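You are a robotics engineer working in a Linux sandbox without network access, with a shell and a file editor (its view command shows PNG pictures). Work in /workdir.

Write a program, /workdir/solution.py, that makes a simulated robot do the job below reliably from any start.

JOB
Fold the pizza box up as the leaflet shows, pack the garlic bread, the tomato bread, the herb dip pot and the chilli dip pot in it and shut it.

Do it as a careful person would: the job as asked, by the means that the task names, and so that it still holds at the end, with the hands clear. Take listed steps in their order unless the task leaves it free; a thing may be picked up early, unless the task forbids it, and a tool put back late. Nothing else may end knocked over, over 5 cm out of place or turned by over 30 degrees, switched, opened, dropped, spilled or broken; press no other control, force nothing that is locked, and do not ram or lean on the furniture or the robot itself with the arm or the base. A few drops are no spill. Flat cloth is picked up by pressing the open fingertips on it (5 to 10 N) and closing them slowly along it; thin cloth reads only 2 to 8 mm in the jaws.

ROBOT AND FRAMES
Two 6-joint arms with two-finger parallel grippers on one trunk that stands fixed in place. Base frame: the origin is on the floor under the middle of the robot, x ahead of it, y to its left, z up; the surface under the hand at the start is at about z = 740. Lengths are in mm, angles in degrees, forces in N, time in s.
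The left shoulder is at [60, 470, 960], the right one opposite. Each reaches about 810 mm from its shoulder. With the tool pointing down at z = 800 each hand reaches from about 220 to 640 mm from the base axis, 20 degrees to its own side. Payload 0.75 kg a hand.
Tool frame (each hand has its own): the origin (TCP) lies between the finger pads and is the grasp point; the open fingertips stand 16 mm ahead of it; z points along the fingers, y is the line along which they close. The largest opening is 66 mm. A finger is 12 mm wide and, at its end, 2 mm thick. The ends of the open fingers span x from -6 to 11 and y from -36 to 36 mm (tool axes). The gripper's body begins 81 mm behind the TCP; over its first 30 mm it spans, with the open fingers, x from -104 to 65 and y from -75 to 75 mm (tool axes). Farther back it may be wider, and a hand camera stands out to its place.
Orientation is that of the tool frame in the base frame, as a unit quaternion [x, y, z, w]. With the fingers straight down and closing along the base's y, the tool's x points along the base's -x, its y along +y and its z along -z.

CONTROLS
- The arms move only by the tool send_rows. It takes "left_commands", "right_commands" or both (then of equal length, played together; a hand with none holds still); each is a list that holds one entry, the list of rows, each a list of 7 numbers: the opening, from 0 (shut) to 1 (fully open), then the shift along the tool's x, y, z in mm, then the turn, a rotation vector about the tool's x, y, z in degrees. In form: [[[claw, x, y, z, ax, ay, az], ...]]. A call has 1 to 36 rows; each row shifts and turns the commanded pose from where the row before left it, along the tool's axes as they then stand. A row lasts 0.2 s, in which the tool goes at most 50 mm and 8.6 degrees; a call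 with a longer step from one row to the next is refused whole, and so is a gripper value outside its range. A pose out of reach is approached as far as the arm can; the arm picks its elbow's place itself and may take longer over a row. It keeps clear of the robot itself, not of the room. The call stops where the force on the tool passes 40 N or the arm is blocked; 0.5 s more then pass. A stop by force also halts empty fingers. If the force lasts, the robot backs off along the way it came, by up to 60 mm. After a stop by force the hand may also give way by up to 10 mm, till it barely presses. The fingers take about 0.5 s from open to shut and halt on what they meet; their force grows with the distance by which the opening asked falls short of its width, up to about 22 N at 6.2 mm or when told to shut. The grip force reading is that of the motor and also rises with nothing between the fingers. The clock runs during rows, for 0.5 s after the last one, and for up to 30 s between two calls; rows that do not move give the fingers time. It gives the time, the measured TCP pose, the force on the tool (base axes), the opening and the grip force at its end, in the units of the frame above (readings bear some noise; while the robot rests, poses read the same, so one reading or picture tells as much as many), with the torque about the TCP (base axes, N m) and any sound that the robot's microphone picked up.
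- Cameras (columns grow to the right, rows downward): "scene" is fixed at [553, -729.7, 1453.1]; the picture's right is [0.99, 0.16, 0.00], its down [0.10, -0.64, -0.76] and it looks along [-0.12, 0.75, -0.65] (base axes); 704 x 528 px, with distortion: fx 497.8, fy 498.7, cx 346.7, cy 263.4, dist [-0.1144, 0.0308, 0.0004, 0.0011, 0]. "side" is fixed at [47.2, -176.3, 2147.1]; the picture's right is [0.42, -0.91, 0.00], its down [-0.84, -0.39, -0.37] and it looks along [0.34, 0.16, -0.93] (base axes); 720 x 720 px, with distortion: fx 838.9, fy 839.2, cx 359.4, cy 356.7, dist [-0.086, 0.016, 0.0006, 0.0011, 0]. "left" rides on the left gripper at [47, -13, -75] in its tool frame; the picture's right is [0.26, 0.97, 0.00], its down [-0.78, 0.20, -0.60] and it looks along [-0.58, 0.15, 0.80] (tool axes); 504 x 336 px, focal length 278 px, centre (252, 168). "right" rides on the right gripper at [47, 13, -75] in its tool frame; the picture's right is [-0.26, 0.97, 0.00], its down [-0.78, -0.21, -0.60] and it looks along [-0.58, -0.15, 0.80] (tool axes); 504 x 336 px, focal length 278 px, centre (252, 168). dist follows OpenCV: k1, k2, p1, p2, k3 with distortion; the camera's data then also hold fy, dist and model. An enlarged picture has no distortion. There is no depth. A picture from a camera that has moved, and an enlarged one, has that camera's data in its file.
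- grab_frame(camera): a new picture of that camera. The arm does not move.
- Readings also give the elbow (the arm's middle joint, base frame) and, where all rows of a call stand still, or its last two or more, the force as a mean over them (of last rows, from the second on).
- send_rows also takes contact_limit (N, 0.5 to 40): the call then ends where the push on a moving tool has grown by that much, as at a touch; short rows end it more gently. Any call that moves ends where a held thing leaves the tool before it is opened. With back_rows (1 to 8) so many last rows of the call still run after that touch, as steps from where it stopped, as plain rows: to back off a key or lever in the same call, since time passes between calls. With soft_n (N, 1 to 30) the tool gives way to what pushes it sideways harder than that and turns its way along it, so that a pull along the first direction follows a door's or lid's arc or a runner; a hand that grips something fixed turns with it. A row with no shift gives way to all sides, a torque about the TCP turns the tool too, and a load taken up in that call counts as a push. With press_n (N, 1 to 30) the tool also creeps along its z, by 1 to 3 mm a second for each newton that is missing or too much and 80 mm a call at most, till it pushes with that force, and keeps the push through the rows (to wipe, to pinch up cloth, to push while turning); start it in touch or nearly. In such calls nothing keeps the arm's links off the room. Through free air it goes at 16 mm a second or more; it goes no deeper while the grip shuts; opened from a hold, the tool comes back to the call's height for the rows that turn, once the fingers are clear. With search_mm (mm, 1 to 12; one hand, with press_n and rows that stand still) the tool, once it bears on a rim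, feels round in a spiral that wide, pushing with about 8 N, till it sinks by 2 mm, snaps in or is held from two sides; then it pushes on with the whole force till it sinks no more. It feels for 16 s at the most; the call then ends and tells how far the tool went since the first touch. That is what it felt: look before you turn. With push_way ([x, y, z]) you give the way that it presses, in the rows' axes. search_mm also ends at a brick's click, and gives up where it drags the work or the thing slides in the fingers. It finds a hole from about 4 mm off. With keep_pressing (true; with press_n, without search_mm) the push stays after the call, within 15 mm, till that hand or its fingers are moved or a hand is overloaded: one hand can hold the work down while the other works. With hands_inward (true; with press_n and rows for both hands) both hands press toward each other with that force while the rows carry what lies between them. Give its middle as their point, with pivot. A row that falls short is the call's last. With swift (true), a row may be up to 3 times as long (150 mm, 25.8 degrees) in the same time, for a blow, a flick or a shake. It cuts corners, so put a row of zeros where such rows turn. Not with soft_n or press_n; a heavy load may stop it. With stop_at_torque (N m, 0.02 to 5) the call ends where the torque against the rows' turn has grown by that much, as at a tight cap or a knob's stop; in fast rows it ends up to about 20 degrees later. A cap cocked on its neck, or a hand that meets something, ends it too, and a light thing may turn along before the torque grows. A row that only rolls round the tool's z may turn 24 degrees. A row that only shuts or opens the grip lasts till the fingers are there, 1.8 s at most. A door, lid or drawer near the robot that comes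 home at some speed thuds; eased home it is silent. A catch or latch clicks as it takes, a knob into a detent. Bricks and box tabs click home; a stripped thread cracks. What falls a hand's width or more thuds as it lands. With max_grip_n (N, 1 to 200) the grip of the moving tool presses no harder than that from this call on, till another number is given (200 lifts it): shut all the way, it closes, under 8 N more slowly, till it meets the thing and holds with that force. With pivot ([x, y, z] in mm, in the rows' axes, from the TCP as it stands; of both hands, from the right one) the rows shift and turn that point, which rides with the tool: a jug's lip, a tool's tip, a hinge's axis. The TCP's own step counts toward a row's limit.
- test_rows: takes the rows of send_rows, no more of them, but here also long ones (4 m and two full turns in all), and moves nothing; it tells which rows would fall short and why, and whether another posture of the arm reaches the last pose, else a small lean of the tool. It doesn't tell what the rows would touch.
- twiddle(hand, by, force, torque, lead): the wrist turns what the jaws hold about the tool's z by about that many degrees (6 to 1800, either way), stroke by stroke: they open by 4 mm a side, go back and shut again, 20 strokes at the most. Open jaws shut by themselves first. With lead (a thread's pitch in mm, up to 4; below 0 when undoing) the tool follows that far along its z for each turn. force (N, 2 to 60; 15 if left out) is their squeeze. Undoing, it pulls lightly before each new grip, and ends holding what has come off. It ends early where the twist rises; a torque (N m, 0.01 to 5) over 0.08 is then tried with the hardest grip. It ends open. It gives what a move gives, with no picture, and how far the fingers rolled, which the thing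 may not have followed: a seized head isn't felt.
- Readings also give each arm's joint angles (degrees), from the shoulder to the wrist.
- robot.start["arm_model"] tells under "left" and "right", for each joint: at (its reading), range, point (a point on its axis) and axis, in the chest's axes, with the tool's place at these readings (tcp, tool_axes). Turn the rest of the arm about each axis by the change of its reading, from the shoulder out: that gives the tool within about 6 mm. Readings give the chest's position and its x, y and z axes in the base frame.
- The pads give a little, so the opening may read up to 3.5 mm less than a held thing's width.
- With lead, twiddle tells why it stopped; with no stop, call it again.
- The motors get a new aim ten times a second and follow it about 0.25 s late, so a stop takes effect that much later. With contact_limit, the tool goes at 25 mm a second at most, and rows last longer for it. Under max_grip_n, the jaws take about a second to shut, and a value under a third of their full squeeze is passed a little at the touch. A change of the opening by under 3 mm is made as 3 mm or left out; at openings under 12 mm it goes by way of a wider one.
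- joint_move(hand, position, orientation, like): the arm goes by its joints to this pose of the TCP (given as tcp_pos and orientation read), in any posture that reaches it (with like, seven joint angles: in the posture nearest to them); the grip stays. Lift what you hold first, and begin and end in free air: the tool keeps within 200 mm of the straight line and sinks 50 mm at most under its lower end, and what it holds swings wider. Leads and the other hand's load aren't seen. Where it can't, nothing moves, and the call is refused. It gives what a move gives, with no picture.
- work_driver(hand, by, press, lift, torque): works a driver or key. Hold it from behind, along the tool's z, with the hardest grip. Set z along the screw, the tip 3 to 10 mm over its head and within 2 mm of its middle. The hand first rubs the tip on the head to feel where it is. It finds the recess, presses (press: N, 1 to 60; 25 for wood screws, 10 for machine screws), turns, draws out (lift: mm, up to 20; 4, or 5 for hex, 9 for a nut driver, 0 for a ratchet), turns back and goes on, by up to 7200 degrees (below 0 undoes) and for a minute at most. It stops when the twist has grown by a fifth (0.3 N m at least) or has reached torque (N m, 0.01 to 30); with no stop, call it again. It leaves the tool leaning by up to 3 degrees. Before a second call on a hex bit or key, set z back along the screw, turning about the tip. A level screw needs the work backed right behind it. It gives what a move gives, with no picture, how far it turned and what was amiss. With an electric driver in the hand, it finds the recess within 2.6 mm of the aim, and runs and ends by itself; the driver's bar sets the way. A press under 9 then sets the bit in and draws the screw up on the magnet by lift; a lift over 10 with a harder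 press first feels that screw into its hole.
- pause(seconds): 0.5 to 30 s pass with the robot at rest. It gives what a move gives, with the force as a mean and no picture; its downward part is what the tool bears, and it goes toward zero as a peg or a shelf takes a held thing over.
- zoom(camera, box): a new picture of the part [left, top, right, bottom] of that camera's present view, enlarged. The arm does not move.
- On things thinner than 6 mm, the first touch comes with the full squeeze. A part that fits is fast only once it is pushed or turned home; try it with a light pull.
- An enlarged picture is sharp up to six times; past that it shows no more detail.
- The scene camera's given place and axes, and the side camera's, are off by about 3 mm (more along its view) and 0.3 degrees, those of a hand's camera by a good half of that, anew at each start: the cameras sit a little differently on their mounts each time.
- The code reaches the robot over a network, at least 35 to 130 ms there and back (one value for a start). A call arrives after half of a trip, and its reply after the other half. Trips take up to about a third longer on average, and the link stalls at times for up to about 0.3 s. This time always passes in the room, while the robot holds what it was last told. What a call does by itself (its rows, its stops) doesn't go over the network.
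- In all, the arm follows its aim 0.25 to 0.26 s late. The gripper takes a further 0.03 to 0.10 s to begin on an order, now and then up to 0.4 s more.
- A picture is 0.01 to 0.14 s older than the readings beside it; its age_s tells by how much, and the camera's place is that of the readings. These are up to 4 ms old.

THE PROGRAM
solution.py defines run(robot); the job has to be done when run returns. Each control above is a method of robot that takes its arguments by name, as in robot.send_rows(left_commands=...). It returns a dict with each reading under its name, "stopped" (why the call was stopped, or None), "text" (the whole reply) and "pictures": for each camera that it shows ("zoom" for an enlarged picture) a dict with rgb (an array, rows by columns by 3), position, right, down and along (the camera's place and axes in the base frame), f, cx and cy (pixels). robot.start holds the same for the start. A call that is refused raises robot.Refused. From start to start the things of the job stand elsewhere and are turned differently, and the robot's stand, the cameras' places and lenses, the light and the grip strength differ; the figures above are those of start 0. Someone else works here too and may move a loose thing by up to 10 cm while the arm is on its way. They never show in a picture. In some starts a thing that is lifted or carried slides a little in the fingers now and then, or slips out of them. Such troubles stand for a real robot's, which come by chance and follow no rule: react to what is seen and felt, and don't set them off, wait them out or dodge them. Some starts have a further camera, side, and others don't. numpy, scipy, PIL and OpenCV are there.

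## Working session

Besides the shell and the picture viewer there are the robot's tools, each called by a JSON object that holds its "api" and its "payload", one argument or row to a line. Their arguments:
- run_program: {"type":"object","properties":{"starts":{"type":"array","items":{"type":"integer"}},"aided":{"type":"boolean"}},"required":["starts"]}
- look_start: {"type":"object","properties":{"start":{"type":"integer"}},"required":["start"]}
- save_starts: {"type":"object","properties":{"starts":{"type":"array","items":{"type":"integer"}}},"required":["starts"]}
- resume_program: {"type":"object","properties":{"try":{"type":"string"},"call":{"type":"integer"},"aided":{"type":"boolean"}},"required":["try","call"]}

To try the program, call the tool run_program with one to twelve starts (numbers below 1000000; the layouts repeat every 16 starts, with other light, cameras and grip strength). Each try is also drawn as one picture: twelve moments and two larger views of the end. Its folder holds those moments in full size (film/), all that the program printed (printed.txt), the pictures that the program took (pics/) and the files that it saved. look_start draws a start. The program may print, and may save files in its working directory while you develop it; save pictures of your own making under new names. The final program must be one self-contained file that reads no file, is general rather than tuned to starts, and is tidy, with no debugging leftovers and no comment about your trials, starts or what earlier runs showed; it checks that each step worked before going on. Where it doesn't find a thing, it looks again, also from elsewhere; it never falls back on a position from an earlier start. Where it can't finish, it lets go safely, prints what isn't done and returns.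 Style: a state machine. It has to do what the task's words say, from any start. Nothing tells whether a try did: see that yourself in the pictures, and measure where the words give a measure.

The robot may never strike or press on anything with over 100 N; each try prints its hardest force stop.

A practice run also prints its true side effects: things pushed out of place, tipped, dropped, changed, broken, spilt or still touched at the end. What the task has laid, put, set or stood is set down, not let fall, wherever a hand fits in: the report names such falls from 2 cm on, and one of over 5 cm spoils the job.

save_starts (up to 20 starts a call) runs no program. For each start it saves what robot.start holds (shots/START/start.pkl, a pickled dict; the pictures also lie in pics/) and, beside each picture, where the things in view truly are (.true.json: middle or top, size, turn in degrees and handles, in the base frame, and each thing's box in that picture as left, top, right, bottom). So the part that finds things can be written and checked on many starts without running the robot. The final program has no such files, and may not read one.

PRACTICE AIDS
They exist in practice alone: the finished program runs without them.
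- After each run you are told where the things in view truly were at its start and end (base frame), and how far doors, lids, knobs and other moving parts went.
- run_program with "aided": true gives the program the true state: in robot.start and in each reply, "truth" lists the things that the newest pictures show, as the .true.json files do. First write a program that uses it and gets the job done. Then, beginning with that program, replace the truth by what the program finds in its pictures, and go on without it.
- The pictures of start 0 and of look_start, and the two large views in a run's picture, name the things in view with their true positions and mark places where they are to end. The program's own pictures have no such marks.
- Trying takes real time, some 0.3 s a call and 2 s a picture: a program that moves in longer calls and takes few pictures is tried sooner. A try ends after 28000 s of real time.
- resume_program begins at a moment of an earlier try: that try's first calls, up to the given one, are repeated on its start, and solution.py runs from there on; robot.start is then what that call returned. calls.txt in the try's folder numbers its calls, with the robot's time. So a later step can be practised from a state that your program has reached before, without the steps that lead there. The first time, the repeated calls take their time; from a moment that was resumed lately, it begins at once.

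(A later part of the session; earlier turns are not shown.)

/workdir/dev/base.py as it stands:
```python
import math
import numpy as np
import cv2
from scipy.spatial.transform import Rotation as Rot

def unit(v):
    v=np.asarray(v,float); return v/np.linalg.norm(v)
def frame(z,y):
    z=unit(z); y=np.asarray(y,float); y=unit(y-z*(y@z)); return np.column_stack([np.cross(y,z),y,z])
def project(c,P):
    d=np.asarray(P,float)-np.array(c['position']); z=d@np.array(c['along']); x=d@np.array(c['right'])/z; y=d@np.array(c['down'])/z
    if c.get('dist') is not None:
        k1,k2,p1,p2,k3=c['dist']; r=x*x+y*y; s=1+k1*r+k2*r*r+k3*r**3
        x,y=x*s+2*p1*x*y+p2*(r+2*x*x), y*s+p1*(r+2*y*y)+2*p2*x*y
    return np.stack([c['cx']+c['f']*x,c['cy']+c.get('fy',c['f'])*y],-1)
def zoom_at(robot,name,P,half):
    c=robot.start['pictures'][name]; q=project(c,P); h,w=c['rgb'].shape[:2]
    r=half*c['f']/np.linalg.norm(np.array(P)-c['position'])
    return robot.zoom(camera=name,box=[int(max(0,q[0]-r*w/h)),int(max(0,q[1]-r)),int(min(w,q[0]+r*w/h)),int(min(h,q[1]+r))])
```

```bash
cd /workdir && cat src/d_blank.py src/m_job.py dev/dev.py dev/off.py dev/lay.py
```

```text
# ------------------------------------------------------------ the flat blank

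HALF_OUTLINE = [
    [(0, 198.7), (32, 198.7), (35.5, 201.7), (65, 201.7), (69.5, 198.7), (85, 198.7), (88.5, 151), (88.5, 147.5)],
    [(95, 148), (95, 154.5), (127.5, 154.5), (137.5, 134), (137.5, 94), (139.5, 94), (139.5, -92), (137.5, -92),
     (137.3, -128), (127, -147), (95, -147)],
    [(87.5, -150), (94, -151), (100, -154.5), (110, -164.5), (118.7, -177), (127, -193.5), (127, -303.5),
     (87.5, -320), (87.5, -327), (82, -328), (70, -365.8), (0, -365.8)]]


def outline_points():
    """Points on the upper edge of the flat blank in its own frame, and their outward normals."""
    points, normals = [], []
    for run in HALF_OUTLINE:
        for a, b in zip(np.array(run), np.array(run[1:])):
            length = np.linalg.norm(b - a)
            if length > 8:
                for t in np.arange(2.5, length - 2, 4) / length:
                    points.append([*(a + t * (b - a)), 3])
                    normals.append([(a - b)[1] / length, (b - a)[0] / length, 0])
    mirror = vec(-1, 1, 1)
    return np.r_[points, points * mirror], np.r_[normals, normals * mirror]


def top_view(view, image, corner, shape, mm, z, outside=np.nan):
    """The image as it lies on a level plane: index i runs along x and j along y."""
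    i, j = np.indices(shape)
    P = np.stack([corner[0] + mm * i, corner[1] + mm * j, np.full(shape, z)], -1)
    return sample(image, view.project(P), outside=outside)


def search_blank(views):
    """Tries the blank's shape all over the table. Returns its middle, its turn and how well it fits."""
    corner, shape, mm = vec(-100, -750), (280, 400), 4.0
    evidence = np.zeros(shape, np.float32)
    for view in views:
        tint = warmth(view.rgb) / (view.rgb.sum(-1, dtype=np.float32) + 60)
        tint = np.nan_to_num(top_view(view, tint, corner, shape, mm, TABLE))
        evidence += np.clip((np.abs(tint) - 0.04) / 0.04, 0, 1) * np.sign(tint)
    half = np.concatenate(HALF_OUTLINE)
    ring = np.r_[half, half[::-1] * [-1, 1]]
    best = (-1, None, None)
    for yaw in range(-180, 180, 3):
        inner = np.zeros((201, 201), np.uint8)
        cv2.fillPoly(inner, [np.round((ring @ turn(Z, yaw)[:2, :2].T)[:, ::-1] / mm + 100).astype(np.int32)], 1)
        rim = cv2.dilate(inner, np.ones((13, 13))) - inner
        border = inner - cv2.erode(inner, np.ones((13, 13)))
        kernel = inner / inner.sum() + border / border.sum() - 1.5 * rim / rim.sum()
        score = cv2.filter2D(evidence, -1, kernel.astype(np.float32), borderType=cv2.BORDER_CONSTANT)
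        at = np.unravel_index(np.argmax(score), shape)
        if score[at] > best[0]:
            best = (score[at], vec(*(corner + mm * np.array(at)), TABLE), yaw)
    return best[1], best[2], best[0] / 3.5 / len(views)


def fit_to_blank(view, origin, yaw, about, reaches, spread):
    """Shifts and turns a camera about a point till the flat blank's outline fits its picture.

    Returns the correction, its information matrix and how many edge points fit."""
    P, N = outline_points()
    B = turn(Z, yaw)
    P, N = origin + P @ B.T, N @ B.T
    warm = warmth(view.rgb)
    hidden = cv2.dilate(((view.rgb.max(-1) < 75) & (np.abs(warm) < 14)).astype(np.uint8), np.ones((7, 7)))
    x, prior = np.zeros(6), np.diag(1 / np.repeat(spread, 3)**2)
    for reach in reaches:
        seen = view.moved(x, about)
        Q = P - np.outer(((seen.p - P) * N).sum(1) > 0, 3 * Z)
        q, n = seen.normals(Q, np.cross(N, Z), N)
        offset, found = steps_down(warm, hidden, q, n, reach, 22)
        hits = q + offset[:, None] * n
        found &= (np.nan_to_num(sample(warm, hits + 2.5 * n), nan=99) < 30) & ((Q - seen.p) @ seen.R[:, 2] > 30)
        Q, n, hits = Q[found], n[found], hits[found]
        for _ in range(4):
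            r, J = jacobian(lambda x: ((view.moved(x, about).project(Q) - hits) * n).sum(1), x)
            w = 1 / (1 + (6 * r / reach)**2)**2 / (0.2 * reach)**2
            information = J.T @ (J * w[:, None])
            x = x - np.linalg.solve(information + prior, J.T @ (w * r) + prior @ x)
    return x, information, int((np.abs(r) < 0.8).sum())


def calibrate(arm, shots, origin, yaw):
    """Fits the arm's build errors to pictures of the flat blank. Returns how many pictures agree."""
    arm.find_mount([view for view, _ in shots])
    for reaches, spread in (((45, 32, 22, 14, 8, 5, 3), (12, 5)), ((12, 6, 3, 3), (6, 1.5))):
        sightings = []
        for view, q in shots:
            tcp, R = forward(arm.shoulder, q, arm.error)
            x, information, count = fit_to_blank(arm.in_room(view, q), origin, yaw, tcp, reaches, spread)
            if count > 40:
                doubt = np.linalg.inv(information + 1e-4 * np.eye(6)) + np.diag(np.repeat([0.35, 0.1], 3)**2)
                sightings.append((q, tcp + x[:3], from_rotvec(x[3:]) @ R, np.linalg.cholesky(np.linalg.inv(doubt)).T))
        if not sightings:
            return 0

        def misfit(e):
            poses = [forward(arm.shoulder, q, e) for q, *_ in sightings]
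            return np.concatenate([weight @ np.r_[p - tcp, rotvec(R @ axes.T)]
                                   for (p, R), (_, tcp, axes, weight) in zip(poses, sightings)] + [e / ERROR_SPREAD])

        fit = least_squares(misfit, arm.error, loss="soft_l1", max_nfev=25)
        arm.error = fit.x
    misses = np.linalg.norm(fit.fun[:6 * len(sightings)].reshape(-1, 6), axis=1)
    DEBUG(arm.name, "calib", misses, arm.error, arm.mount)
    return int((misses < 5).sum())


# ------------------------------------------------------------------- the job

DOWN = tool_axes(-Z, Y)
# The hand's turn about the vertical, its pitch and roll, and the camera's distance from the blank.
CALIBRATION_VIEWS = [(-135, 30, 0, 330), (-95, 15, 25, 290), (-60, 25, -15, 340), (-10, 0, 0, 280),
                     (0, 25, 20, 330), (50, 15, -25, 280), (95, 25, 10, 340), (135, 35, -10, 300)]


class Job:
    def __init__(self, robot):
        self.rig = Rig(robot)
        self.left, self.right = self.rig.arms
        self.fixed = {name: View(picture) for name, picture in robot.start["pictures"].items() if name not in HANDS}
        self.origin, self.yaw = None, None

    def home(self, *arms):
        for arm in arms:
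            p, R = arm.pose_at(arm.aim)
            if p[2] < TABLE + 100:
                arm.move(At(vec(p[0], p[1], TABLE + 100), push=NO_PUSH))
        self.rig.play({arm: arm.sweep(arm.solve(vec(300, 460 * arm.side, TABLE + 260), DOWN), OPEN) for arm in arms})

    def grab(self, name):
        view = View(self.rig.call("grab_frame", camera=name)["pictures"][name])
        return view.placed(self.fixed[name].p, self.fixed[name].R)

    def enlarge(self, name, points, margin):
        """An enlarged picture from a fixed camera of the room around some points."""
        whole = self.fixed[name]
        q = whole.project(points)
        middle = (q.min(0) + q.max(0)) / 2
        half = np.ptp(q, axis=0) / 2 + margin * whole.f[0] / np.linalg.norm(points.mean(0) - whole.p)
        half = whole.size * np.clip((half / whole.size).max(), 1 / 12, 0.5)
        middle = np.clip(middle, half, whole.size - half)
        box = np.r_[middle - half, middle + half].round().astype(int).tolist()
        return View(self.rig.call("zoom", camera=name, box=box)["pictures"]["zoom"]).placed(whole.p, whole.R)

    def survey(self):
        for arm in self.rig.arms:
            arm.resync()
        self.home(self.left, self.right)
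        origin, yaw, score = search_blank([self.grab(name) for name in self.fixed])
        rim = origin + outline_points()[0] @ turn(Z, yaw).T
        close = {name: self.enlarge(name, rim, 25) for name in self.fixed}
        x, _, count = fit_to_blank(close["scene"], origin, yaw, origin, (20, 12, 8, 5, 3), (10, 1))
        self.origin, self.yaw = origin - x[:3] * [1, 1, 0], yaw - x[5]
        for name, view in close.items():
            x, _, count = fit_to_blank(view, self.origin, self.yaw, self.origin, (14, 8, 5, 3, 3), (6, 0.5))
            DEBUG(name, x, count)
            self.fixed[name] = self.fixed[name].moved(x, self.origin)
        for arm, v in ((self.left, 70), (self.right, -170)):
            shots = []
            for spin, pitch, roll, distance in CALIBRATION_VIEWS:
                R = turn(Z, (spin - 42) * arm.side) @ DOWN @ turn(Y, pitch) @ turn(X, roll * arm.side)
                sight = R @ unit(vec(-0.45, 0.15 * arm.side, 0.8))
                p = self.origin + turn(Z, self.yaw) @ vec(0, v, 0) - distance * sight + R @ vec(-47, 0, 91)
                p[2] = max(p[2], TABLE + 110)
                p[0] = min(p[0], 520)
                q = arm.solve(p, R)
                while q is None or q[2] < 0.6:
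                    p += 20 * unit(arm.shoulder - p)
                    q = arm.solve(p, R)
                self.rig.play({arm: arm.sweep(q)})
                shots.append((arm.raw_view(), arm.joints()))
            calibrate(arm, shots, self.origin, self.yaw)
            self.home(arm)

# development helpers, appended after the src modules
import pickle, os, time, glob
from PIL import Image
np.set_printoptions(precision=1, suppress=True, linewidth=200)
def DEBUG(*a): print(*a)
_call = Rig.call
def _logged(self, control, **kw):
    r = _call(self, control, **kw)
    self.n = getattr(self, 'n', 0) + 1
    if 'truth' in r: self.tr = {t['name']: t for t in r['truth']}
    if r.get('stopped'): print('  STOP', self.reading['time_s'], r['stopped'][:150])
    for l in r['text'].split('\n'):
        if 'sound' in l.lower() or 'heard' in l.lower() or 'short' in l.lower(): print('  >>', self.reading['time_s'], l[:150])
    return r
Rig.call = _logged
import sys, types
def _reg():
    m = types.ModuleType('devmod'); sys.modules['devmod'] = m
    for k, v in list(globals().items()):
        if isinstance(v, type) and v.__module__ in (__name__, 'devmod'): v.__module__ = 'devmod'; setattr(m, k, v)
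def save(job, tag):
    _reg(); rig = job.rig; robot = rig.robot; rig.call('pause', seconds=0.5); rig.robot = None
    pickle.dump(job, open(f'state_{tag}.pkl', 'wb')); rig.robot = robot
    print('SAVED', tag, 'call', rig.n, 't', rig.reading['time_s'])
def load(robot, run, tag):
    _reg(); job = pickle.load(open(glob.glob(f'/workdir/runs/{run}*/state_{tag}.pkl')[0], 'rb')); job.rig.robot = robot; job.rig.reading = robot.start
    for a in job.rig.arms:
        if not hasattr(a, 'lead'): a.lead, a.push = a.aim, NO_PUSH
    return job
def angles(rig):
    T = getattr(rig, 'tr', {}); b = T.get('pizza box')
    sh = lambda k: ''.join(w[0] for w in k[10:].split()).upper() if k[10:] != 'lid' else 'LID'
    return f"box {b and (b['centre'], b['yaw'], b['tilt'])} " + ' '.join(f"{sh(k)}={t['now']}" for k, t in sorted(T.items()) if 'now' in t and k.startswith('pizza') and abs(t['now']) > 0.4)
def show(arm, tag='', frame=None):
    p, R = arm.pose(); a, A = arm.pose_at(arm.aim)
    o, B = frame if frame else (vec(0, 0, TABLE), np.eye(3))
    print(f"[{arm.rig.n} {arm.rig.reading['time_s']}] {tag} {arm.name[0]}", B.T @ (p - o), 'miss', B.T @ (p - a), 'F', B.T @ arm.read('contact_force'), 'w', arm.read('gripper_width'), arm.read('finger_force'), angles(arm.rig))
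def snap(rig, P, half=150, cam='scene'):
    v = View(rig.pics0[cam]); q = v.project(np.array(P, float)); w, h = v.size
    r = half * v.f[0] / np.linalg.norm(P - v.p)
    return rig.call('zoom', camera=cam, box=[int(max(0, q[0] - r * w / h)), int(max(0, q[1] - r)), int(min(w, q[0] + r * w / h)), int(min(h, q[1] + r))])
def true_frame(rig):
    b = rig.tr['pizza box']; return vec(*b['centre'][:2], TABLE), turn(Z, b['yaw'] - 180)
def look(rig, P, half=70, cam='scene'):
    snap(rig, P, half, cam); return true_frame(rig)
def pick_roll(arm, p, R):
    qs = [(arm.solve(p, A), A) for A in (R, R @ turn(Z, 180))]
    return min([x for x in qs if x[0] is not None], key=lambda x: abs(x[0][5]))[1]
# offline: exec the built solution and load a saved state
import sys,types
def boot(run,tag):
    g={'__name__':'devmod'}; exec(open('/workdir/solution.py').read(),g)
    class R: start=None
    import pickle,glob
    g['_reg'](); job=pickle.load(open(glob.glob(f'/workdir/runs/{run}*/state_{tag}.pkl')[0],'rb'))
    return g,job
import json,glob,pickle,numpy as np,cv2
exec(open('/workdir/src/a_geom.py').read()); exec(open('/workdir/src/b_cam.py').read()); exec(open('/workdir/src/d_blank.py').read())
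def truth(n):
    T={}
    for f in glob.glob(f'/workdir/shots/{n}/pics/*.true.json'):
        d=json.load(open(f))
        for t in (d if isinstance(d,list) else d['things']): T.setdefault(t['name'],t)
    return T
if __name__=='__main__':
  ims=[]
  for n in range(16):
    T=truth(n); b=T['pizza box']; O=vec(*b['centre']); B=turn(Z,b['yaw']-180)
    S=pickle.load(open(f'/workdir/shots/{n}/start.pkl','rb'))
    print(n,O[:2],(b['yaw'])%360-180,[(k[:4],np.round((vec(*T[k]['centre'])-O)@B)[:2].tolist()) for k in ('herb dip pot','chilli dip pot','garlic bread','tomato bread') if k in T])
    v=View(S['pictures']['side'])
    im=np.stack([top_view(v,v.rgb[...,c].astype(np.float32),vec(150,-450),(220,340),3.0,740,0) for c in range(3)],-1)[::-1,::-1].astype(np.uint8).copy()
    for s in (470,-470): cv2.circle(im,(int(340-(s+450)/3),int(220-(60-150)/3)),int(595/3),(255,0,0),1)
    cv2.putText(im,str(n),(5,20),0,0.7,(255,255,0),2); ims.append(im)
  cv2.imwrite('/tmp/a.png',np.vstack([np.hstack(ims[i*4:i*4+4]) for i in range(4)])[...,::-1])
```

```bash
cd /workdir && sed -n 1,200p exp/lib.py
```

```text
class Fr:
    def __init__(s, O, B): s.O, s.B = O, B; s.U, s.V = B[:,0], B[:,1]
    def P(s, u, v, z): return s.O + s.B @ vec(u, v, z)
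    def D(s, u, v, z): return s.B @ vec(u, v, z)
    def __iter__(s): return iter((s.O, s.B))
def axes(housing, lean=None):
    """fingers down, the housing toward a level direction; the wrist leans by a vector of degrees"""
    R = tool_axes(-Z, np.cross(Z, housing))
    if lean is not None and np.linalg.norm(lean) > 0: R = turn(np.cross(Z, lean), np.linalg.norm(lean)) @ R
    return R
def hold(arm, f, u, v, R, P=15, gap=50):
    arm.swing_to(f.P(u, v, 70), R, gap)
    arm.move(At(f.P(u, v, 8)), At(f.P(u, v, 3), step=3), At(push=-P * Z))
def leave(arm, up=70):
    arm.move(At(push=NO_PUSH), At(arm.pose_at(arm.aim)[0] + Z * up))
def raise_wall(job, arm, f, hinge, out, L, R, end, N=7, gap=66, r_end=34, dbg=True):
    off = -np.sign(R[:,1] @ out) * R[:,1] * (gap / 2 + .5)
    def pt(r, a): return hinge + out * (r * cos(a) + 1.5 * sin(a)) + Z * (r * sin(a) - 1.5 * cos(a))
    arm.swing_to(pt(L + 5, 0) + off + 60 * Z, R, gap)
    arm.move(At(pt(L + 5, 0) + off + 6 * Z), At(pt(L + 5, 0) + off, step=3), At(push=-3 * Z))
    show(arm, 'down', f)
    arm.move(At(pt(L, 0) + off, step=3), At(push=-1 * Z - N * out))
    show(arm, 'edge', f)
    way = []
    for a in np.arange(10, end + 1, 10):
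        k = np.clip((a - 30) / 40, 0, 1)
        way.append(At(pt(L + (r_end - L) * k, a) + off, push=-N * (1 - k) * (out * cos(a) + Z * sin(a))))
    arm.move(*way)
    look(job.rig, hinge, 130, 'side'); show(arm, f'at{end}', f)
    arm.move(At(pt(r_end + 5, end - 25) + off), At(pt(r_end + 5, end - 45) + off), At(pt(r_end + 50, end - 45) + off))
    look(job.rig, hinge, 130, 'side'); show(arm, 'off', f)
def pry(job, arm, edge, out, R, roll=40, N=11, P=18, swing=2.0, tilt=2.2):
    ax = np.cross(out, Z)
    R = turn(ax, -tilt) @ R
    p0 = edge - out * 30 + Z * (1.9 + 5.5 * abs(R[2, 0]))
    arm.swing_to(p0 + 60 * Z, R, 66)
    arm.move(At(p0 + 6 * Z)); arm.settle()
    arm.move(At(p0, step=4), At(push=-P * Z)); m = arm.read('wrist_torque') @ ax
    arm.grip(46, rows=1, max_grip_n=N)
    w = float(arm.read('gripper_width')); piv = p0 - out * w / 2
    o = [f"pry M{m:.2f} -> M{arm.read('wrist_torque') @ ax:.2f} w{w} f{arm.read('finger_force')} F{arm.read('contact_force')[2]:.0f}"]
    for a0, a1 in ((0, roll / 2), (roll / 2, roll)):
        arm.move(*[At(piv + turn(ax, a) @ (p0 - piv), turn(ax, a) @ R) for a in np.linspace(a0, a1, 4)[1:]], swing=swing)
        o.append(f"| w{arm.read('gripper_width')} f{arm.read('finger_force')} F{arm.read('contact_force')[2]:.0f}")
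    print(*o)
    arm.move(At(push=-8*Z), At(gap=66, rows=2), max_grip_n=200)
    p, R = arm.pose_at(arm.aim)
    arm.move(At(push=NO_PUSH), At(p - R[:, 2] * 25 + 30 * Z))
def push_over(job, arm, f, hinge, out, L, R, start, end, gap=66, r_end=32):
    off = -np.sign(R[:,1] @ out) * R[:,1] * (gap / 2 + .5)
    def pt(r, a, t=1.5): return hinge + out * (r * cos(a) + t * sin(a)) + Z * (r * sin(a) - t * cos(a))
    sink = min(14, L * sin(start) - 5)
    arm.swing_to(pt(L + 10, start) + off + 50 * Z, R, gap)
    way = [At(pt(L, start) + 10 * out + off - sink * Z), At(pt(L, start) + off - sink * Z)]
    for a in np.linspace(start, 80, 6)[1:]:
        way.append(At(pt(L - 3, a) + off - sink * Z))
    for a in np.linspace(90, end, 8):
        way.append(At(pt(r_end, a, 1.5 + 2 * max(0, -cos(a))) + off))
    arm.move(*way)
    look(job.rig, hinge, 130, 'side'); show(arm, f'at{end}', f)
    arm.move(*[At(pt(r_end + 3, a) + off) for a in np.linspace(end, 70, 6)[1:]], At(pt(r_end + 50, 75) + off))
    f = Fr(*look(job.rig, hinge, 130, 'side')); show(arm, 'off', f)
    return f
def ease(arm, q):
    """how much room a posture has, in degrees"""
    if q is None: return -1
    d = np.degrees(q)
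    return min((d - np.degrees(LOW)).min(), (np.degrees(HIGH) - d).min(), d[4] - 5, (d[2] - 25) * 0.8, 25)
def choose(arm, options, poses):
    """options: (cost, R); poses(R) -> list of (p, R)"""
    best = None
    for cost, R in options:
        q, room = None, 99
        for p, A in poses(R):
            q = arm.solve(p, A, q); room = min(room, ease(arm, q))
            if q is None: break
        if room > 0 and (best is None or room - cost > best[0]): best = (room - cost, R, cost, room)
    if best is None: raise Trouble('no posture')
    return best[1]
def across(out, leans=(0, 8, 16, 24, 32)):
    ax = np.cross(out, Z)
    return [(0.6 * abs(l), turn(out, l) @ axes(s * ax)) for s in (1, -1) for l in sorted(set(leans) | {-x for x in leans})]
class Nut:
    def __init__(s, arm, anchor, out, P=22, top=42):
        s.arm, s.a, s.out, s.ax, s.P = arm, anchor, out, np.cross(out, Z), P
        s.R = choose(arm, across(out), lambda R: [s.pose(f, w, R) for f, w in ((-3, 66), (top / 2, 60), (top, 55), (top, 5))])
        s.a = anchor + Z * 5.5 * abs(s.R[2, 0])
        print('lean', np.degrees(np.arcsin(s.R[2, 0])).round(), 'q', np.degrees(arm.solve(*s.pose(0, 66))))
    def pose(s, f, w, R=None):
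        T = turn(s.ax, f)
        return s.a + T @ s.out * w / 2, T @ (s.R if R is None else R)
    def w(s): return float(s.arm.read('gripper_width'))
    def st(s):
        a = s.arm; p, R = a.pose(); tip = p - np.sign(R[:, 1] @ s.out) * R[:, 1] * s.w() / 2 - s.a
        return f"w{s.w():.0f} f{a.read('finger_force'):.0f} M{a.read('wrist_torque') @ s.ax:.2f} F({a.read('contact_force') @ s.out:.0f},{a.read('contact_force')[2]:.0f}) tip({tip @ s.out:.1f},{tip[2]:.1f})"
def ang(rig, P, key):
    look(rig, P, 110, 'side'); t = rig.tr['pizza box ' + key]; b = rig.tr['pizza box']
    return f"A={t['now']} @{b['centre'][0]:.0f},{b['centre'][1]:.0f},{b['yaw']:.0f}"
def anyway(arm, p, leans=(0, 8, 16, 24, 32), spins=range(0, 360, 30), cost=lambda h: 0):
    back = unit((arm.shoulder - p) * [1, 1, 0])
    return [(0.6 * l + cost(turn(Z, s) @ X), axes(turn(Z, s) @ X, l * back)) for s in spins for l in leans]
def drag(job, f, g, P=8):
    rig = job.rig; spots = {job.left: vec(0, 50, 3), job.right: vec(0, -235, 3)}; Rs = {}
    w = rotvec(g.B @ f.B.T)
    for a, s in spots.items():
        Rs[a] = choose(a, across(f.U), lambda R: [(f.P(*s), R), (g.P(*s), from_rotvec(w) @ R)])
    rig.play({a: a.sweep(a.solve(f.P(*s) + 60 * Z, Rs[a]), 40) for a, s in spots.items()})
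    rig.play({a: a.line([At(f.P(*s) + 6 * Z), At(f.P(*s), step=4), At(push=-P * Z)]) for a, s in spots.items()})
    n = int(max(np.linalg.norm(g.P(*s) - f.P(*s)) for s in spots.values()) / 6) + 2
    rig.play({a: a.line([At(g.P(*s), from_rotvec(w) @ Rs[a], rows=n)]) for a, s in spots.items()})
    for a in spots: show(a, 'dragged', g)
    rig.play({a: a.line([At(push=NO_PUSH), At(g.P(*s) + 60 * Z)]) for a, s in spots.items()})
def pry2(arm, hinge, out, L, N=12, top=44, log=None):
    n = Nut(arm, hinge - out * (62 - L), out, top=top)
    p, R = n.pose(-2.6, 66)
    arm.swing_to(p + 60 * Z, R, 66); arm.move(At(p + 6 * Z)); arm.settle()
    arm.move(At(p, step=4), At(push=-n.P * Z)); o = [n.st()]
    arm.grip(0, max_grip_n=N); o.append(n.st())
    for fi in (2, 8, 18, 30, top):
        arm.move(At(*n.pose(fi, n.w()))); o.append(f"w{n.w():.0f}")
    print(*o, n.st(), log and log(), sep=' | ')
    arm.move(At(gap=66, push=-8 * Z, rows=3), max_grip_n=200)
    p, R = arm.pose_at(arm.aim)
    arm.move(At(push=NO_PUSH), At(p + 12 * out + 20 * Z), At(p + 12 * out + 60 * Z))
def over(arm, hinge, out, L, start, end, log=None, F=4, depth=12):
    def pt(a):
        r = L * cos(a) * out + L * sin(a) * Z - depth * Z if a <= 90 else (L - depth) * (cos(a) * out + sin(a) * Z) + 3 * (sin(a) * out - cos(a) * Z)
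        return hinge + vec(r[0], r[1], max(r[2], 2)) - 33.5 * out
    def force(a): return F * a / 180 * (-sin(a) * out + cos(a) * Z) - 3 * np.clip((80 - a) / 30, 0, 1) * (cos(a) * out + sin(a) * Z)
    R = choose(arm, across(out), lambda R: [(pt(start) + 10 * out, R), (pt(90), R), (pt(end), R)])
    arm.swing_to(pt(start) + 8 * out + 60 * Z, R, 66); arm.move(At(pt(start) + 8 * out)); arm.settle()
    arm.move(At(pt(start), step=4), At(push=force(start)))
    last = start
    for stop in (60, 90, 120, 150, end):
        arm.move(*[At(pt(a), push=force(a)) for a in np.linspace(last, stop, 5)[1:]]); last = stop
        d = arm.pose()[0] - pt(stop); Fm = arm.read('contact_force')
        print(stop, f"miss({d @ out:.0f},{d[2]:.0f}) F({Fm @ out:.0f},{Fm[2]:.0f})", log and log())
    arm.move(At(push=-15 * Z, rows=3)); print('pressed', log and log())
    arm.move(At(push=NO_PUSH), *[At(pt(a)) for a in np.linspace(end, 90, 5)[1:]], At(pt(90) + 15 * out + 40 * Z)); print('off', log and log())
def clamp(arm, hinge, out, L, start, top, log=None, deep=26, back=0, place=None, during=None):
    ax = np.cross(out, Z)
    def edge(a): return hinge + out * (L * cos(a) + 1.5 * sin(a)) + Z * (L * sin(a) - 1.5 * cos(a))
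    d = min(deep, edge(start)[2] - hinge[2] - 6.5)
    def w(a): return d * cos(a) / sin(a) + 3 / sin(a)
    def mid(a): return edge(a) - out * w(a) / 2 - d * Z
    def rolled(a, R): return hinge + turn(ax, a) @ (mid(90) - hinge), turn(ax, a) @ R
    R = choose(arm, across(out), lambda R: [(mid(start) + 60 * Z, R), (mid(start), R), rolled(0, R), rolled(top / 2, R), rolled(top, R)])
    arm.swing_to(mid(start) + 60 * Z, R, min(66, w(start) + 22)); arm.move(At(mid(start))); arm.settle(1.5)
    st = lambda: f"w{arm.read('gripper_width'):.1f} f{arm.read('finger_force'):.0f} M{arm.read('wrist_torque') @ ax:.2f} F({arm.read('contact_force') @ out:.0f},{arm.read('contact_force')[2]:.0f}) {log and log()}"
    arm.grip(0, max_grip_n=200)
    arm.move(*[At(mid(a), push=-3 * Z) for a in np.linspace(start, 90, 8)[1:]])
    if top:
        arm.move(*[At(*rolled(a, R)) for a in np.linspace(0, top, 9)[1:]]); print('  roll', st())
        if during: during(lambda a: At(*rolled(a, R)))
        arm.move(*[At(*rolled(a, R)) for a in np.linspace(top, back, 7)[1:]])
    if place:
        f, g = place; p, R = arm.pose_at(arm.aim); T = g.B @ f.B.T
        arm.move(At(g.O + T @ (p - f.O), T @ R, push=NO_PUSH), step=10)
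    arm.move(At(gap=40, push=NO_PUSH, rows=3)); arm.shift(50 * Z); print('  off', log and log())
def leaning(out, tilts=(0, 10, 20), leans=(0, 8, 16, 24, 32)):
    ax = np.cross(out, Z)
    return [(c + 0.5 * abs(t), turn(ax, t) @ R) for c, R in across(out, leans) for t in tilts]
def ear(arm, f, su, sv, wall, log, r=40, start=0, end_gap=13, cost=lambda R: 0):
    out, fw = su * f.U, sv * f.V
    a = out * cos(wall) + Z * sin(wall); n = -out * sin(wall) + Z * cos(wall)
    H = f.P(su * 91.5, sv * 93.5, 1.5) + 39 * a
    def at(b, gap, R):
        e = fw * cos(b) + n * sin(b); m = -fw * sin(b) + n * cos(b)
        K = H + r * e - (1.5 + 6 * max(cos(b), 0) + 9 * max(sin(b), 0)) * m
        y = R[:, 1] * np.sign(R[:, 1] @ out)
        return At(K + 14 * R[:, 2] + y * gap / 2, R, gap, push=m * max(b, 0) / 70)
    plan = [(start - 18, 30), (0, 30), (20, 40), (40, 55), (60, 66), (80, 66), (100, 66), (120, 62), (135, 54), (150, 40)]
    R = choose(arm, [(c + cost(R), R) for c, R in leaning(out)], lambda R: [at(b, g, R)[:2] for b, g in plan])
    s = at(*plan[0], R)
    arm.swing_to(s.p + 50 * Z, R, 30); arm.move(s); arm.settle(1.5)
    arm.move(*[at(b, g, R) for b, g in plan[1:7]], step=10); o = [f'lean {R[:,2] @ f.B * 57}', log()]
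    arm.move(*[at(b, g, R) for b, g in plan[7:]], step=10); o.append(log())
    last = f.P(su * 91.5, sv * 93.5, 1.5) - fw * r - R[:, 2] * 25 - out * 4
    arm.move(At(last, gap=end_gap, push=NO_PUSH, rows=4), At(rows=2)); o += [f"w{arm.read('gripper_width')} f{arm.read('finger_force')}", log()]
    arm.move(At(last - out * 12, gap=60, rows=3), At(last - out * 12 + 60 * Z)); print(*o, 'off', log(), sep=' | ')
def hold2(arm, f, u, v, P=20, away=None):
    p = f.P(u, v, 3)
    hold(arm, f, u, v, choose(arm, [(c + (0 if away is None else 20 * (R[:, 0] @ away > 0)), R) for c, R in across(f.U)], lambda R: [(p, R)]), P=P, gap=50)
def two(rig, P, *keys):
    look(rig, P, 80, 'side'); b = rig.tr['pizza box']
    return '/'.join(str(rig.tr['pizza box ' + k]['now']) if 'pizza box ' + k in rig.tr else '?' for k in keys) + f" @{b['centre'][0]:.0f},{b['centre'][1]:.0f},{b['yaw']:.0f}"
def chain(a, psi, r, t=0):
    """(v, z) of a point on the inner wall, t off its middle plane to the outer side"""
    m = (a + psi) / 2
    return vec(96.3 + 47.7 * cos(a) + 7 * cos(m) + r * cos(psi) + t * sin(psi), 1.5 + 47.7 * sin(a) + 7 * sin(m) + r * sin(psi) - t * cos(psi))
def front(rig, f):
    look(rig, f.P(0, 110, 30), 110, 'side'); T = rig.tr; b = T['pizza box']
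    g = lambda k: f"{T['pizza box ' + k]['now']:.0f}" if 'pizza box ' + k in T else '?'
    return f"FW {g('front wall')} {g('wall top')} {g('inner wall')} ears {g('right front ear')} {g('left front ear')} sides {g('right side')} {g('left side')} @{b['centre'][0]:.0f},{b['centre'][1]:.0f},{b['yaw']:.0f}"
def hold_base(arm, f, P=18):
    p = f.P(0, -55, 4.5)
    hold(arm, f, 0, -55, choose(arm, [(0.3 * abs(t), turn(f.V, t) @ axes(-f.V, -l * f.V)) for l in (25, 32) for t in (0, -10, -20)], lambda R: [(p, R), (p + 70 * Z, R)]), P=P, gap=12)
def nudge(arm, f, s, v, log, to=97):
    out = s * f.U; h = f.P(s * 91.5, v, 1.5)
    def pt(a): return h + out * (48 * cos(a) + 1.5) + Z * 34 - out * 20
```

```bash
cd /workdir && sed -n 200,400p exp/lib.py; ls exp
```

```text
    def pt(a): return h + out * (48 * cos(a) + 1.5) + Z * 34 - out * 20
    R = choose(arm, across(out), lambda R: [(pt(55), R), (pt(to), R), (pt(55) + 50 * Z, R)])
    arm.swing_to(pt(55) + 50 * Z, R, 40); arm.move(At(pt(55)), At(pt(to), step=6)); a = log()
    arm.move(At(pt(60), step=1.5)); arm.shift(50 * Z); print('nudged', a, '->', log())
def roll_over(L, f, log, fw=87):
    rig = L.rig; log()
    a0=rig.tr['pizza box front wall']['now']; ps0=a0+rig.tr['pizza box wall top']['now']+rig.tr['pizza box inner wall']['now']
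    R=choose(L,across(f.V),lambda R:[(f.P(0,150,80),R),(f.P(0,90,20),R)])
    R=turn(f.U,-15)@R; y=R[:,1]*np.sign(R[:,1]@f.V)
    def st(a,ps,gap=None,F=0,dv=0):
        if ps<=105: e=chain(a,ps,47.7,1.5)+vec(6+dv,-12)
        else: e=chain(a,ps,33,2.5)+vec(2*sin(ps),0)
        if gap is None: gap=min(66,(98.5-e[0])/(y@f.V))
        return At(f.P(0,*e)+y*gap/2,R,gap,push=F*(-sin(ps)*f.V+cos(ps)*Z))
    L.swing_to(st(a0,ps0,50,0,10).p+50*Z,R,50); L.move(st(a0,ps0,50,0,10))
    for way in ([(a0,ps0,50),(65,85,50,1),(78,105,50,1),(80,120,60,2),(82,135,66,2),(fw-3,150,66,2)],[(fw-2,165,66,3),(fw,180,60,4)],[(fw,195,48,4),(fw,210,None,5)],[(90,225,None,5),(90,240,None,5)],[(90,255,None,4)]):
        stop=L.move(*[st(*x) for x in way],step=6); print(way[-1],L.pose()[0]@f.B-st(*way[-1]).p@f.B,L.read('gripper_width'),L.read('finger_force'),L.read('contact_force')@f.B,log())
        if stop: return
    L.move(At(f.P(0,93,20),turn(f.U,15)@R,0,NO_PUSH,rows=4),At(rows=3)); print('squeeze',L.read('gripper_width'),log())
    L.grip(40,3); L.shift(70*Z); print('off',log())
def ang(rig, P, key):
    for cam, half in (('side', 110), ('scene', 90), ('scene', 40)):
        snap(rig, P, half, cam)
        if 'pizza box ' + key in rig.tr and 'pizza box' in rig.tr:
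            t, b = rig.tr['pizza box ' + key], rig.tr['pizza box']
            return f"A={t['now']} @{b['centre'][0]:.0f},{b['centre'][1]:.0f},{b['yaw']:.0f}"
    return '?'

def now(rig, key, default): return rig.tr.get('pizza box ' + key, {'now': default})['now']
def raise_front(job, f, log):
    rig = job.rig; L, Rt = job.left, job.right
    pry2(L,f.P(0,151,3),f.V,47.7); print('rest',log()); f=Fr(*true_frame(rig))
    psi=now(rig,'wall top',6)+now(rig,'inner wall',13)
    hold_base(Rt,f)
    e=chain(0,psi,47.7,1.5); d=e[1]-8; w=d*cos(psi)/sin(psi)+3/sin(psi)
    def mid(a,ps,w): e=chain(a,ps,47.7,1.5); return f.P(0,e[0]-w/2,e[1]-d)
    R=choose(L,across(f.V),lambda R:[(mid(0,psi,w),R),(mid(90,100,4),R)])
    L.swing_to(mid(0,psi,w)+60*Z,R,min(66,w+20)); L.move(At(mid(0,psi,w))); L.settle(1.5); L.grip(0)
    L.move(*[At(mid(*x)) for x in ((20,45,10),(45,70,6),(70,90,3),(88,105,3))],step=6); rig.call('pause',seconds=5); print(log())
    L.move(At(mid(65,80,3)),step=8); L.grip(66,3); L.shift(40*Z); print('off',log())
    return f
def _swing(self, p, R, gap=None):
    if self.solve(p, R) is None: raise Trouble(f'cannot reach {p}')
    p0, R0 = self.pose_at(self.aim); lift = lambda a: vec(a[0], a[1], max(a[2], TABLE + 105))
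    path = self.line([At(lift(p0), push=NO_PUSH)]) if p0[2] < TABLE + 104 else []
    q0 = path[-1][0] if path else self.aim
    keep = self.aim; self.aim = q0; q = self.solve(lift(p), R); mid = self.sweep(q, gap)
    P = np.array([self.pose_at(x[0])[0] for x in mid])
    if P[:, 2].min() < TABLE + 90 or np.abs(q - q0)[3:5].max() > 1.5: print('  swing', np.degrees(q0), np.degrees(q), P.min(0), P.max(0))
    self.aim = q; g0 = self.gap; self.gap = g0 if gap is None else gap; end = self.line([At(p, push=NO_PUSH)]); self.aim, self.gap = keep, g0
    self.trim = np.zeros(6)
    return self.rig.play({self: path + mid + end})
Arm.swing_to = _swing
def ear2(arm, f, su, sv, log, r=44, end=152, wall=84, z=14):
    out, fw = su * f.U, sv * f.V; axis = np.cross(fw, -out)
    H = f.P(su * (91.5 + 30 * cos(wall)), sv * 93.5, 30)
    def at(b, flip, lean, gap=None, up=0):
        T = turn(axis, b); R = turn(f.U, lean) @ T @ axes(flip * fw)
        g = 6 + 30 * abs(sin(lean) * sin(b)); m = T @ -out
        return At(H + T @ fw * r + m * (g - 3) / 2 * 0.5 + R[:, 2] * (30 - z) + up * Z, R, gap or g, push=m * b / 100)
    flip, lean = choose(arm, [(0.6 * abs(l) + 8 * (fl > 0 and sv < 0), (fl, l)) for fl in (1, -1) for l in (0, -8, -16, -24, -30, 8, 16)], lambda o: [at(b, *o)[:2] for b in range(0, 161, 20)])
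    s = at(0, flip, lean, 24); arm.swing_to(s.p + 60 * Z, s.R, 24); arm.move(s); arm.settle(1.5); arm.move(at(0, flip, lean)._replace(rows=2))
    o = [f'flip {flip} lean {lean}']
    for a, b in ((0, 40), (40, 100), (100, end)):
        arm.move(*[at(x, flip, lean) for x in np.linspace(a, b, 6)[1:]]); o.append(log())
    arm.rig.call('pause', seconds=7)
    arm.move(*[at(x, flip, lean) for x in np.linspace(end, 90, 5)[1:]], at(90, flip, lean, 24)._replace(rows=2, push=NO_PUSH), at(90, flip, lean, 24, 60)._replace(push=NO_PUSH))
    print(*o, 'off', log(), sep=' | ')
def roll_over(L, f, log, fw=80, limit=22):
    rig = L.rig; log()
    a0=now(rig,'front wall',50); ps0=a0+now(rig,'wall top',9)+now(rig,'inner wall',15)
    R=choose(L,across(f.V),lambda R:[(f.P(0,150,80),R),(f.P(0,90,20),R)])
    R=turn(f.U,-15)@R; y=R[:,1]*np.sign(R[:,1]@f.V)
    def st(a,ps,gap=None,F=0,dv=0):
        if ps<=105: e=chain(a,ps,47.7,1.5)+vec(9+dv,-12)
        else: e=chain(a,ps,33,2.5)+vec(4*max(sin(ps),0)+3*np.clip((230-ps)/40,0,1),0)
        if gap is None: gap=min(66,(98.5+25*cos(a)-e[0])/(y@f.V))
        return At(f.P(0,*e)+y*gap/2,R,gap,push=F*(-sin(ps)*f.V+cos(ps)*Z))
    L.swing_to(st(a0,ps0,50,0,10).p+50*Z,R,50); L.move(st(a0,ps0,50,0,10))
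    for way in ([(a0,ps0,50),(65,85,50,1),(75,105,50,1),(fw,120,60,2),(fw,135,66,2),(fw,150,66,2)],[(fw,165,66,3),(fw,180,66,4)],[(fw,195,56,4)],[(fw,210,None,5)],[(fw+3,225,None,5)],[(88,240,None,5)],[(90,255,None,4)]):
        stop=L.move(*[st(*x) for x in way],step=6); print(way[-1],L.pose()[0]@f.B-st(*way[-1]).p@f.B,L.read('gripper_width'),L.read('finger_force'),L.read('contact_force')@f.B,log())
        if stop or L.read('contact_force')[2]>limit: return
    L.move(At(f.P(0,93,20),turn(f.U,15)@R,0,NO_PUSH,rows=4),At(rows=3)); print('squeeze',L.read('gripper_width'),log())
    L.grip(40,3); L.shift(70*Z); print('off',log())
def roll_in(L, f, log, fw=80, r0=33, r1=33, last=240):
    rig = L.rig; log()
    a0=now(rig,'front wall',50); ps0=a0+now(rig,'wall top',9)+now(rig,'inner wall',15)
    R=choose(L,across(f.V),lambda R:[(f.P(0,150,80),R),(f.P(0,90,20),R)])
    R0=R; R=turn(f.U,-15)@R; y=R[:,1]*np.sign(R[:,1]@f.V)
    def st(a,ps,gap=None,F=0,dv=0):
        if ps<=105: e=chain(a,ps,47.7,1.5)+vec(9+dv,-12)
        else: e=chain(a,ps,np.interp(ps,[180,240],[r0,r1]),2.5)+vec(4*max(sin(ps),0)+3*np.clip((230-ps)/40,0,1),0)
        if gap is None: gap=min(66,(98.5+25*cos(a)-e[0])/(y@f.V))
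        return At(f.P(0,*e)+y*gap/2,R,gap,push=F*(-sin(ps)*f.V+cos(ps)*Z))
    L.swing_to(st(a0,ps0,50,0,10).p+50*Z,R,50); L.move(st(a0,ps0,50,0,10))
    way=[(a0,ps0,50),(65,85,50,1),(75,105,50,1),(fw,120,60,2),(fw,135,66,2),(fw,150,66,2),(fw,165,66,3),(fw,180,66,4),(fw,195,56,4),(fw,210,None,5),(fw+3,225,None,5),(88,last,None,5)]
    L.move(*[st(*x) for x in way],step=6); print(log())
    return R0
def lidlog(rig, f, P=None):
    T={}
    look(rig, f.P(0,-150,60) if P is None else P, 200, 'side'); T.update(rig.tr)
    g = lambda k: f"{T['pizza box ' + k]['now']:.0f}" if 'pizza box ' + k in T else '?'
    b = T.get('pizza box')
    return f"BW {g('back wall')} lid {g('lid')} flap {g('lid flap')} wings {g('right lid wing')} {g('left lid wing')} " + (f"@{b['centre'][0]:.0f},{b['centre'][1]:.0f},{b['yaw']:.0f} t{b['tilt']}" if b else '')
def carry(L, f, g):
    T = g.B @ f.B.T
    R = choose(L, across(f.V), lambda R: [(f.P(0,93,25),R),(g.P(0,93,25),T@R)])
    L.swing_to(f.P(0,93,80),R,40); L.move(At(f.P(0,93,25))); L.grip(0,max_grip_n=200)
    L.move(At(g.P(0,93,25),T@R),step=10); L.settle(); L.grip(40,3); L.shift(60*Z)
def lidpt(b, l, s, d=0):
    """(v,z) of a point s along the lid and d to its inner side"""
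    t=b+l
    return vec(-96.5-48*cos(b)-s*cos(t)+d*sin(t), 1.5+48*sin(b)+s*sin(t)+d*cos(t))
def split(t): b=min(90,0.56*t); return b,t-b
def lidlog(rig, f, P=None):
    T={}
    for cam,P,h in (('scene',f.P(0,-120,80),170),('side',f.P(0,-120,80),150)):
        snap(rig,P,h,cam); T.update(rig.tr)
    rig.tr=T
    g = lambda k: f"{T['pizza box ' + k]['now']:.0f}" if 'pizza box ' + k in T else '?'
    b = T.get('pizza box')
    return f"BW {g('back wall')} lid {g('lid')} flap {g('lid flap')} wings {g('right lid wing')} {g('left lid wing')} sides {g('right side')} {g('left side')} " + (f"@{b['centre'][0]:.0f},{b['centre'][1]:.0f},{b['yaw']:.0f} t{b['tilt']}" if b else '')
_inv=inverse
def inverse(shoulder,p,R,like):
    q=_inv(shoulder,p,R,like)
    if q is not None and q[4]<0 and like[4]>0.2:
        q=q.copy(); q[4]=-q[4]; q[3]-=math.pi*np.sign(q[3]); q[5]+=math.pi; q[5]+=2*math.pi*round((like[5]-q[5])/(2*math.pi))
    return q
def lidlog(rig, f, P=None):
    T={}
    for cam,P,h in (('scene',f.P(0,-60,80),170),('side',f.P(0,-60,80),170)):
        snap(rig,P,h,cam); T.update(rig.tr)
    rig.tr=T
    g = lambda k: f"{T['pizza box ' + k]['now']:.0f}" if 'pizza box ' + k in T else '?'
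    b = T.get('pizza box'); bw=g('back wall')
    if bw=='?' and 'pizza box lid' in T:
        t=T['pizza box lid']; d=vec(*t['centre'])-vec(*t['pivot']); bw=f"~{np.degrees(math.atan2(d[2],-d@f.V))%360-t['now']:.0f}"
    return f"BW {bw} lid {g('lid')} flap {g('lid flap')} wings {g('right lid wing')} {g('left lid wing')} ears {g('right back ear')} {g('left back ear')} " + (f"@{b['centre'][0]:.0f},{b['centre'][1]:.0f},{b['yaw']:.0f} t{b['tilt']}" if b else '')
def press_over(arm, hinge, out, end, log, r=31, hold=8):
    def pt(a): return hinge + r * (cos(a) * out + sin(a) * Z) + 2.5 * (sin(a) * out - cos(a) * Z) - 25.5 * out
    def force(a): return max(a - 80, 0) * 0.16 * (-sin(a) * out + cos(a) * Z)
    R = choose(arm, across(out), lambda R: [(pt(60) + 40 * Z, R), (pt(90), R), (pt(end), R)])
    arm.swing_to(pt(60) + 50 * Z, R, 50); arm.move(At(pt(60)))
    arm.move(*[At(pt(a), push=force(a)) for a in np.linspace(80, end, 10)], step=6)
    d = arm.pose()[0] - pt(end); print(f"  over miss({d @ out:.0f},{d[2]:.0f}) F({arm.read('contact_force') @ out:.0f},{arm.read('contact_force')[2]:.0f})", log())
    arm.rig.call('pause', seconds=hold)
    arm.move(*[At(pt(a), push=force(a) / 2) for a in np.linspace(end, 70, 8)[1:]], At(pt(60), push=NO_PUSH), At(pt(60) + 50 * Z)); print('  off', log())
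def step6(job, f, log):
    rig=job.rig; L,Rt=job.left,job.right
    p=f.P(0,-60,3.5)
    hold(L,f,0,-60,choose(L,[(c,turn(f.U,-38)@R) for c,R in across(f.V,(0,8))],lambda R:[(p,R),(p+70*Z,R)]),P=20,gap=0)
    pry2(Rt,f.P(0,-327.5,3),-f.V,38.3); print(log()); f=Fr(*true_frame(rig))
    a0=now(rig,'lid flap',20)
    def at(b,l,ps,R,r=29,T=0): return At(f.P(0,*(lidpt(b,l,183)+r*vec(-cos(ps),sin(ps)))),turn(f.U,90-ps)@R,push=T*f.D(0,-cos(b+l),sin(b+l)))
    R=choose(Rt,across(f.V),lambda R:[at(*x,R)[:2] for x in ((0,0,65),(40,5,70),(82,10,80),(0,0,90),(0,0,122))])
    e=f.P(0,-327.5-38.3*cos(a0),1.5+38.3*sin(a0)); A=turn(f.U,25)@R
    s=e+A[:,2]*9+f.V*3
    Rt.swing_to(s-50*A[:,2],A,24); Rt.move(At(s)); Rt.settle(1.5); Rt.grip(0,max_grip_n=200); print('w',Rt.read('gripper_width'))
    Rt.move(at(0,0,65,R)); print(log())
    for x,T in (((20,3,66),2),((40,5,70),5),((62,8,75),9),((82,10,82),12)):
        Rt.move(at(*x,R,T=T),step=12)
    print('up',Rt.read('gripper_width'),Rt.read('contact_force')@f.B,log())
    for x,T in (((62,8,78),0),((40,6,80),0),((20,4,85),-2),((0,0,90),-2)):
        Rt.move(at(*x,R,T=T),step=12)
    Rt.move(At(push=-6*Z)); print('back',Rt.read('gripper_width'),log())
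    leave(L); print('left off',log())
    p=f.P(0,-160,3)
    L.move(At(f.P(0,-160,70)),At(p+6*Z),At(p,step=3),At(push=-18*Z)); print('held',log())
    Rt.move(*[at(0,0,ps,R)._replace(push=-4*Z) for ps in np.linspace(90,122,5)[1:]]); rig.call('pause',seconds=8); print('flap',log())
    Rt.move(at(0,0,105,R),at(0,0,80,R)); Rt.move(At(gap=40,push=NO_PUSH,rows=3)); Rt.shift(50*Z); print('off',log())
    return Fr(*true_frame(rig))
def vblock(f, R0, b, l, s, lean, gap, F=0, u=0):
    """upper fingertip on the lid's outer face"""
    R=turn(f.U,lean)@R0; y=R[:,1]*np.sign(R[:,1]@f.D(0,cos(lean),sin(lean)))
    return At(f.P(u,*lidpt(b,l,s,-2.5))-y*gap/2,R,gap,push=F*f.V)
def pack(job, arm, name, f, u, v, bread, high=75):
    rig=job.rig; t=None
    for cam in ('side','scene'):
        rig.call('grab_frame',camera=cam); t=t or rig.tr.get(name)
    c=vec(*t['centre'][:2],TABLE); print(name,t)
    opts=[]
    for yaw in ((t['yaw'],t['yaw']+180) if bread else range(0,360,15)):
        for lean in (0,10,18,25,32,40,-10,-18,-25,-32):
            for sv in (1,-1):
                d=turn(Z,yaw+(90 if bread and t['size'][1]>t['size'][0] else 0))@X
                opts.append((0.6*abs(lean),(axes(d,lean*d),axes(sv*f.V,lean*sv*f.V))))
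    h=lambda R: 3+5.5*abs(R[2,0])
    def grasp(R): return c+Z*(h(R)+2)+R[:,2]*[1,1,0]*8
    def put(R): return f.P(u,v,h(R)+2+3.5)+R[:,2]*[1,1,0]*8
    A,B=choose(arm,opts,lambda o:[(grasp(o[0]),o[0]),(grasp(o[0])+70*Z,o[0]),(put(o[1])+70*Z,o[1]),(put(o[1]),o[1])])
    print(A[:,2],B[:,2],np.degrees(arm.solve(grasp(A),A)),np.degrees(arm.solve(put(B),B)))
    arm.swing_to(grasp(A)+high*Z,A,66); arm.move(At(grasp(A)+22*Z)); arm.settle(); arm.move(At(grasp(A),step=6))
    arm.grip(0,3,max_grip_n=4 if bread else 12); w=float(arm.read('gripper_width')); print('w',w,arm.read('finger_force'))
    arm.move(At(grasp(A)+high*Z),step=12); rig.play({arm:arm.sweep(arm.solve(put(B)+high*Z-(high-75)*2*f.V,B))}); arm.move(At(put(B)+75*Z)); arm.move(At(put(B)+15*Z),step=12); arm.settle(); arm.move(At(put(B),step=4)); print('w',arm.read('gripper_width'),(arm.pose()[0]-put(B))@f.B)
    arm.grip(w+9,3); arm.shift(75*Z,max_grip_n=200); arm.move(At(put(B)+high*Z-(high-75)*f.V))
def under(f, R0, b, l, s, lean, gap=66, F=0):
    """lower fingertip on the lid's outer face, or its pad under the lid's end"""
    R=turn(f.U,lean)@R0; y=R[:,1]*np.sign(R[:,1]@f.D(0,cos(lean),sin(lean)))
    p=f.P(0,*lidpt(b,l,s,-2)) if b+l>=90-lean else f.P(0,*lidpt(b,l,183,-2))+R[:,2]*(183-s)
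    return At(p+y*gap/2,R,gap,push=F*f.V)
e1.py
e10.py
e11.py
e12.py
e13.py
e14.py
e15.py
e16.py
e17.py
e18.py
e19.py
e2.py
e20.py
e21.py
e22.py
e23.py
e24.py
e25.py
e26.py
e27.py
e28.py
e29.py
e3.py
e30.py
e31.py
e32.py
e33.py
e34.py
e35.py
e36.py
e37.py
e4.py
e5.py
e6.py
e7.py
e8.py
e9.py
lib.py
```

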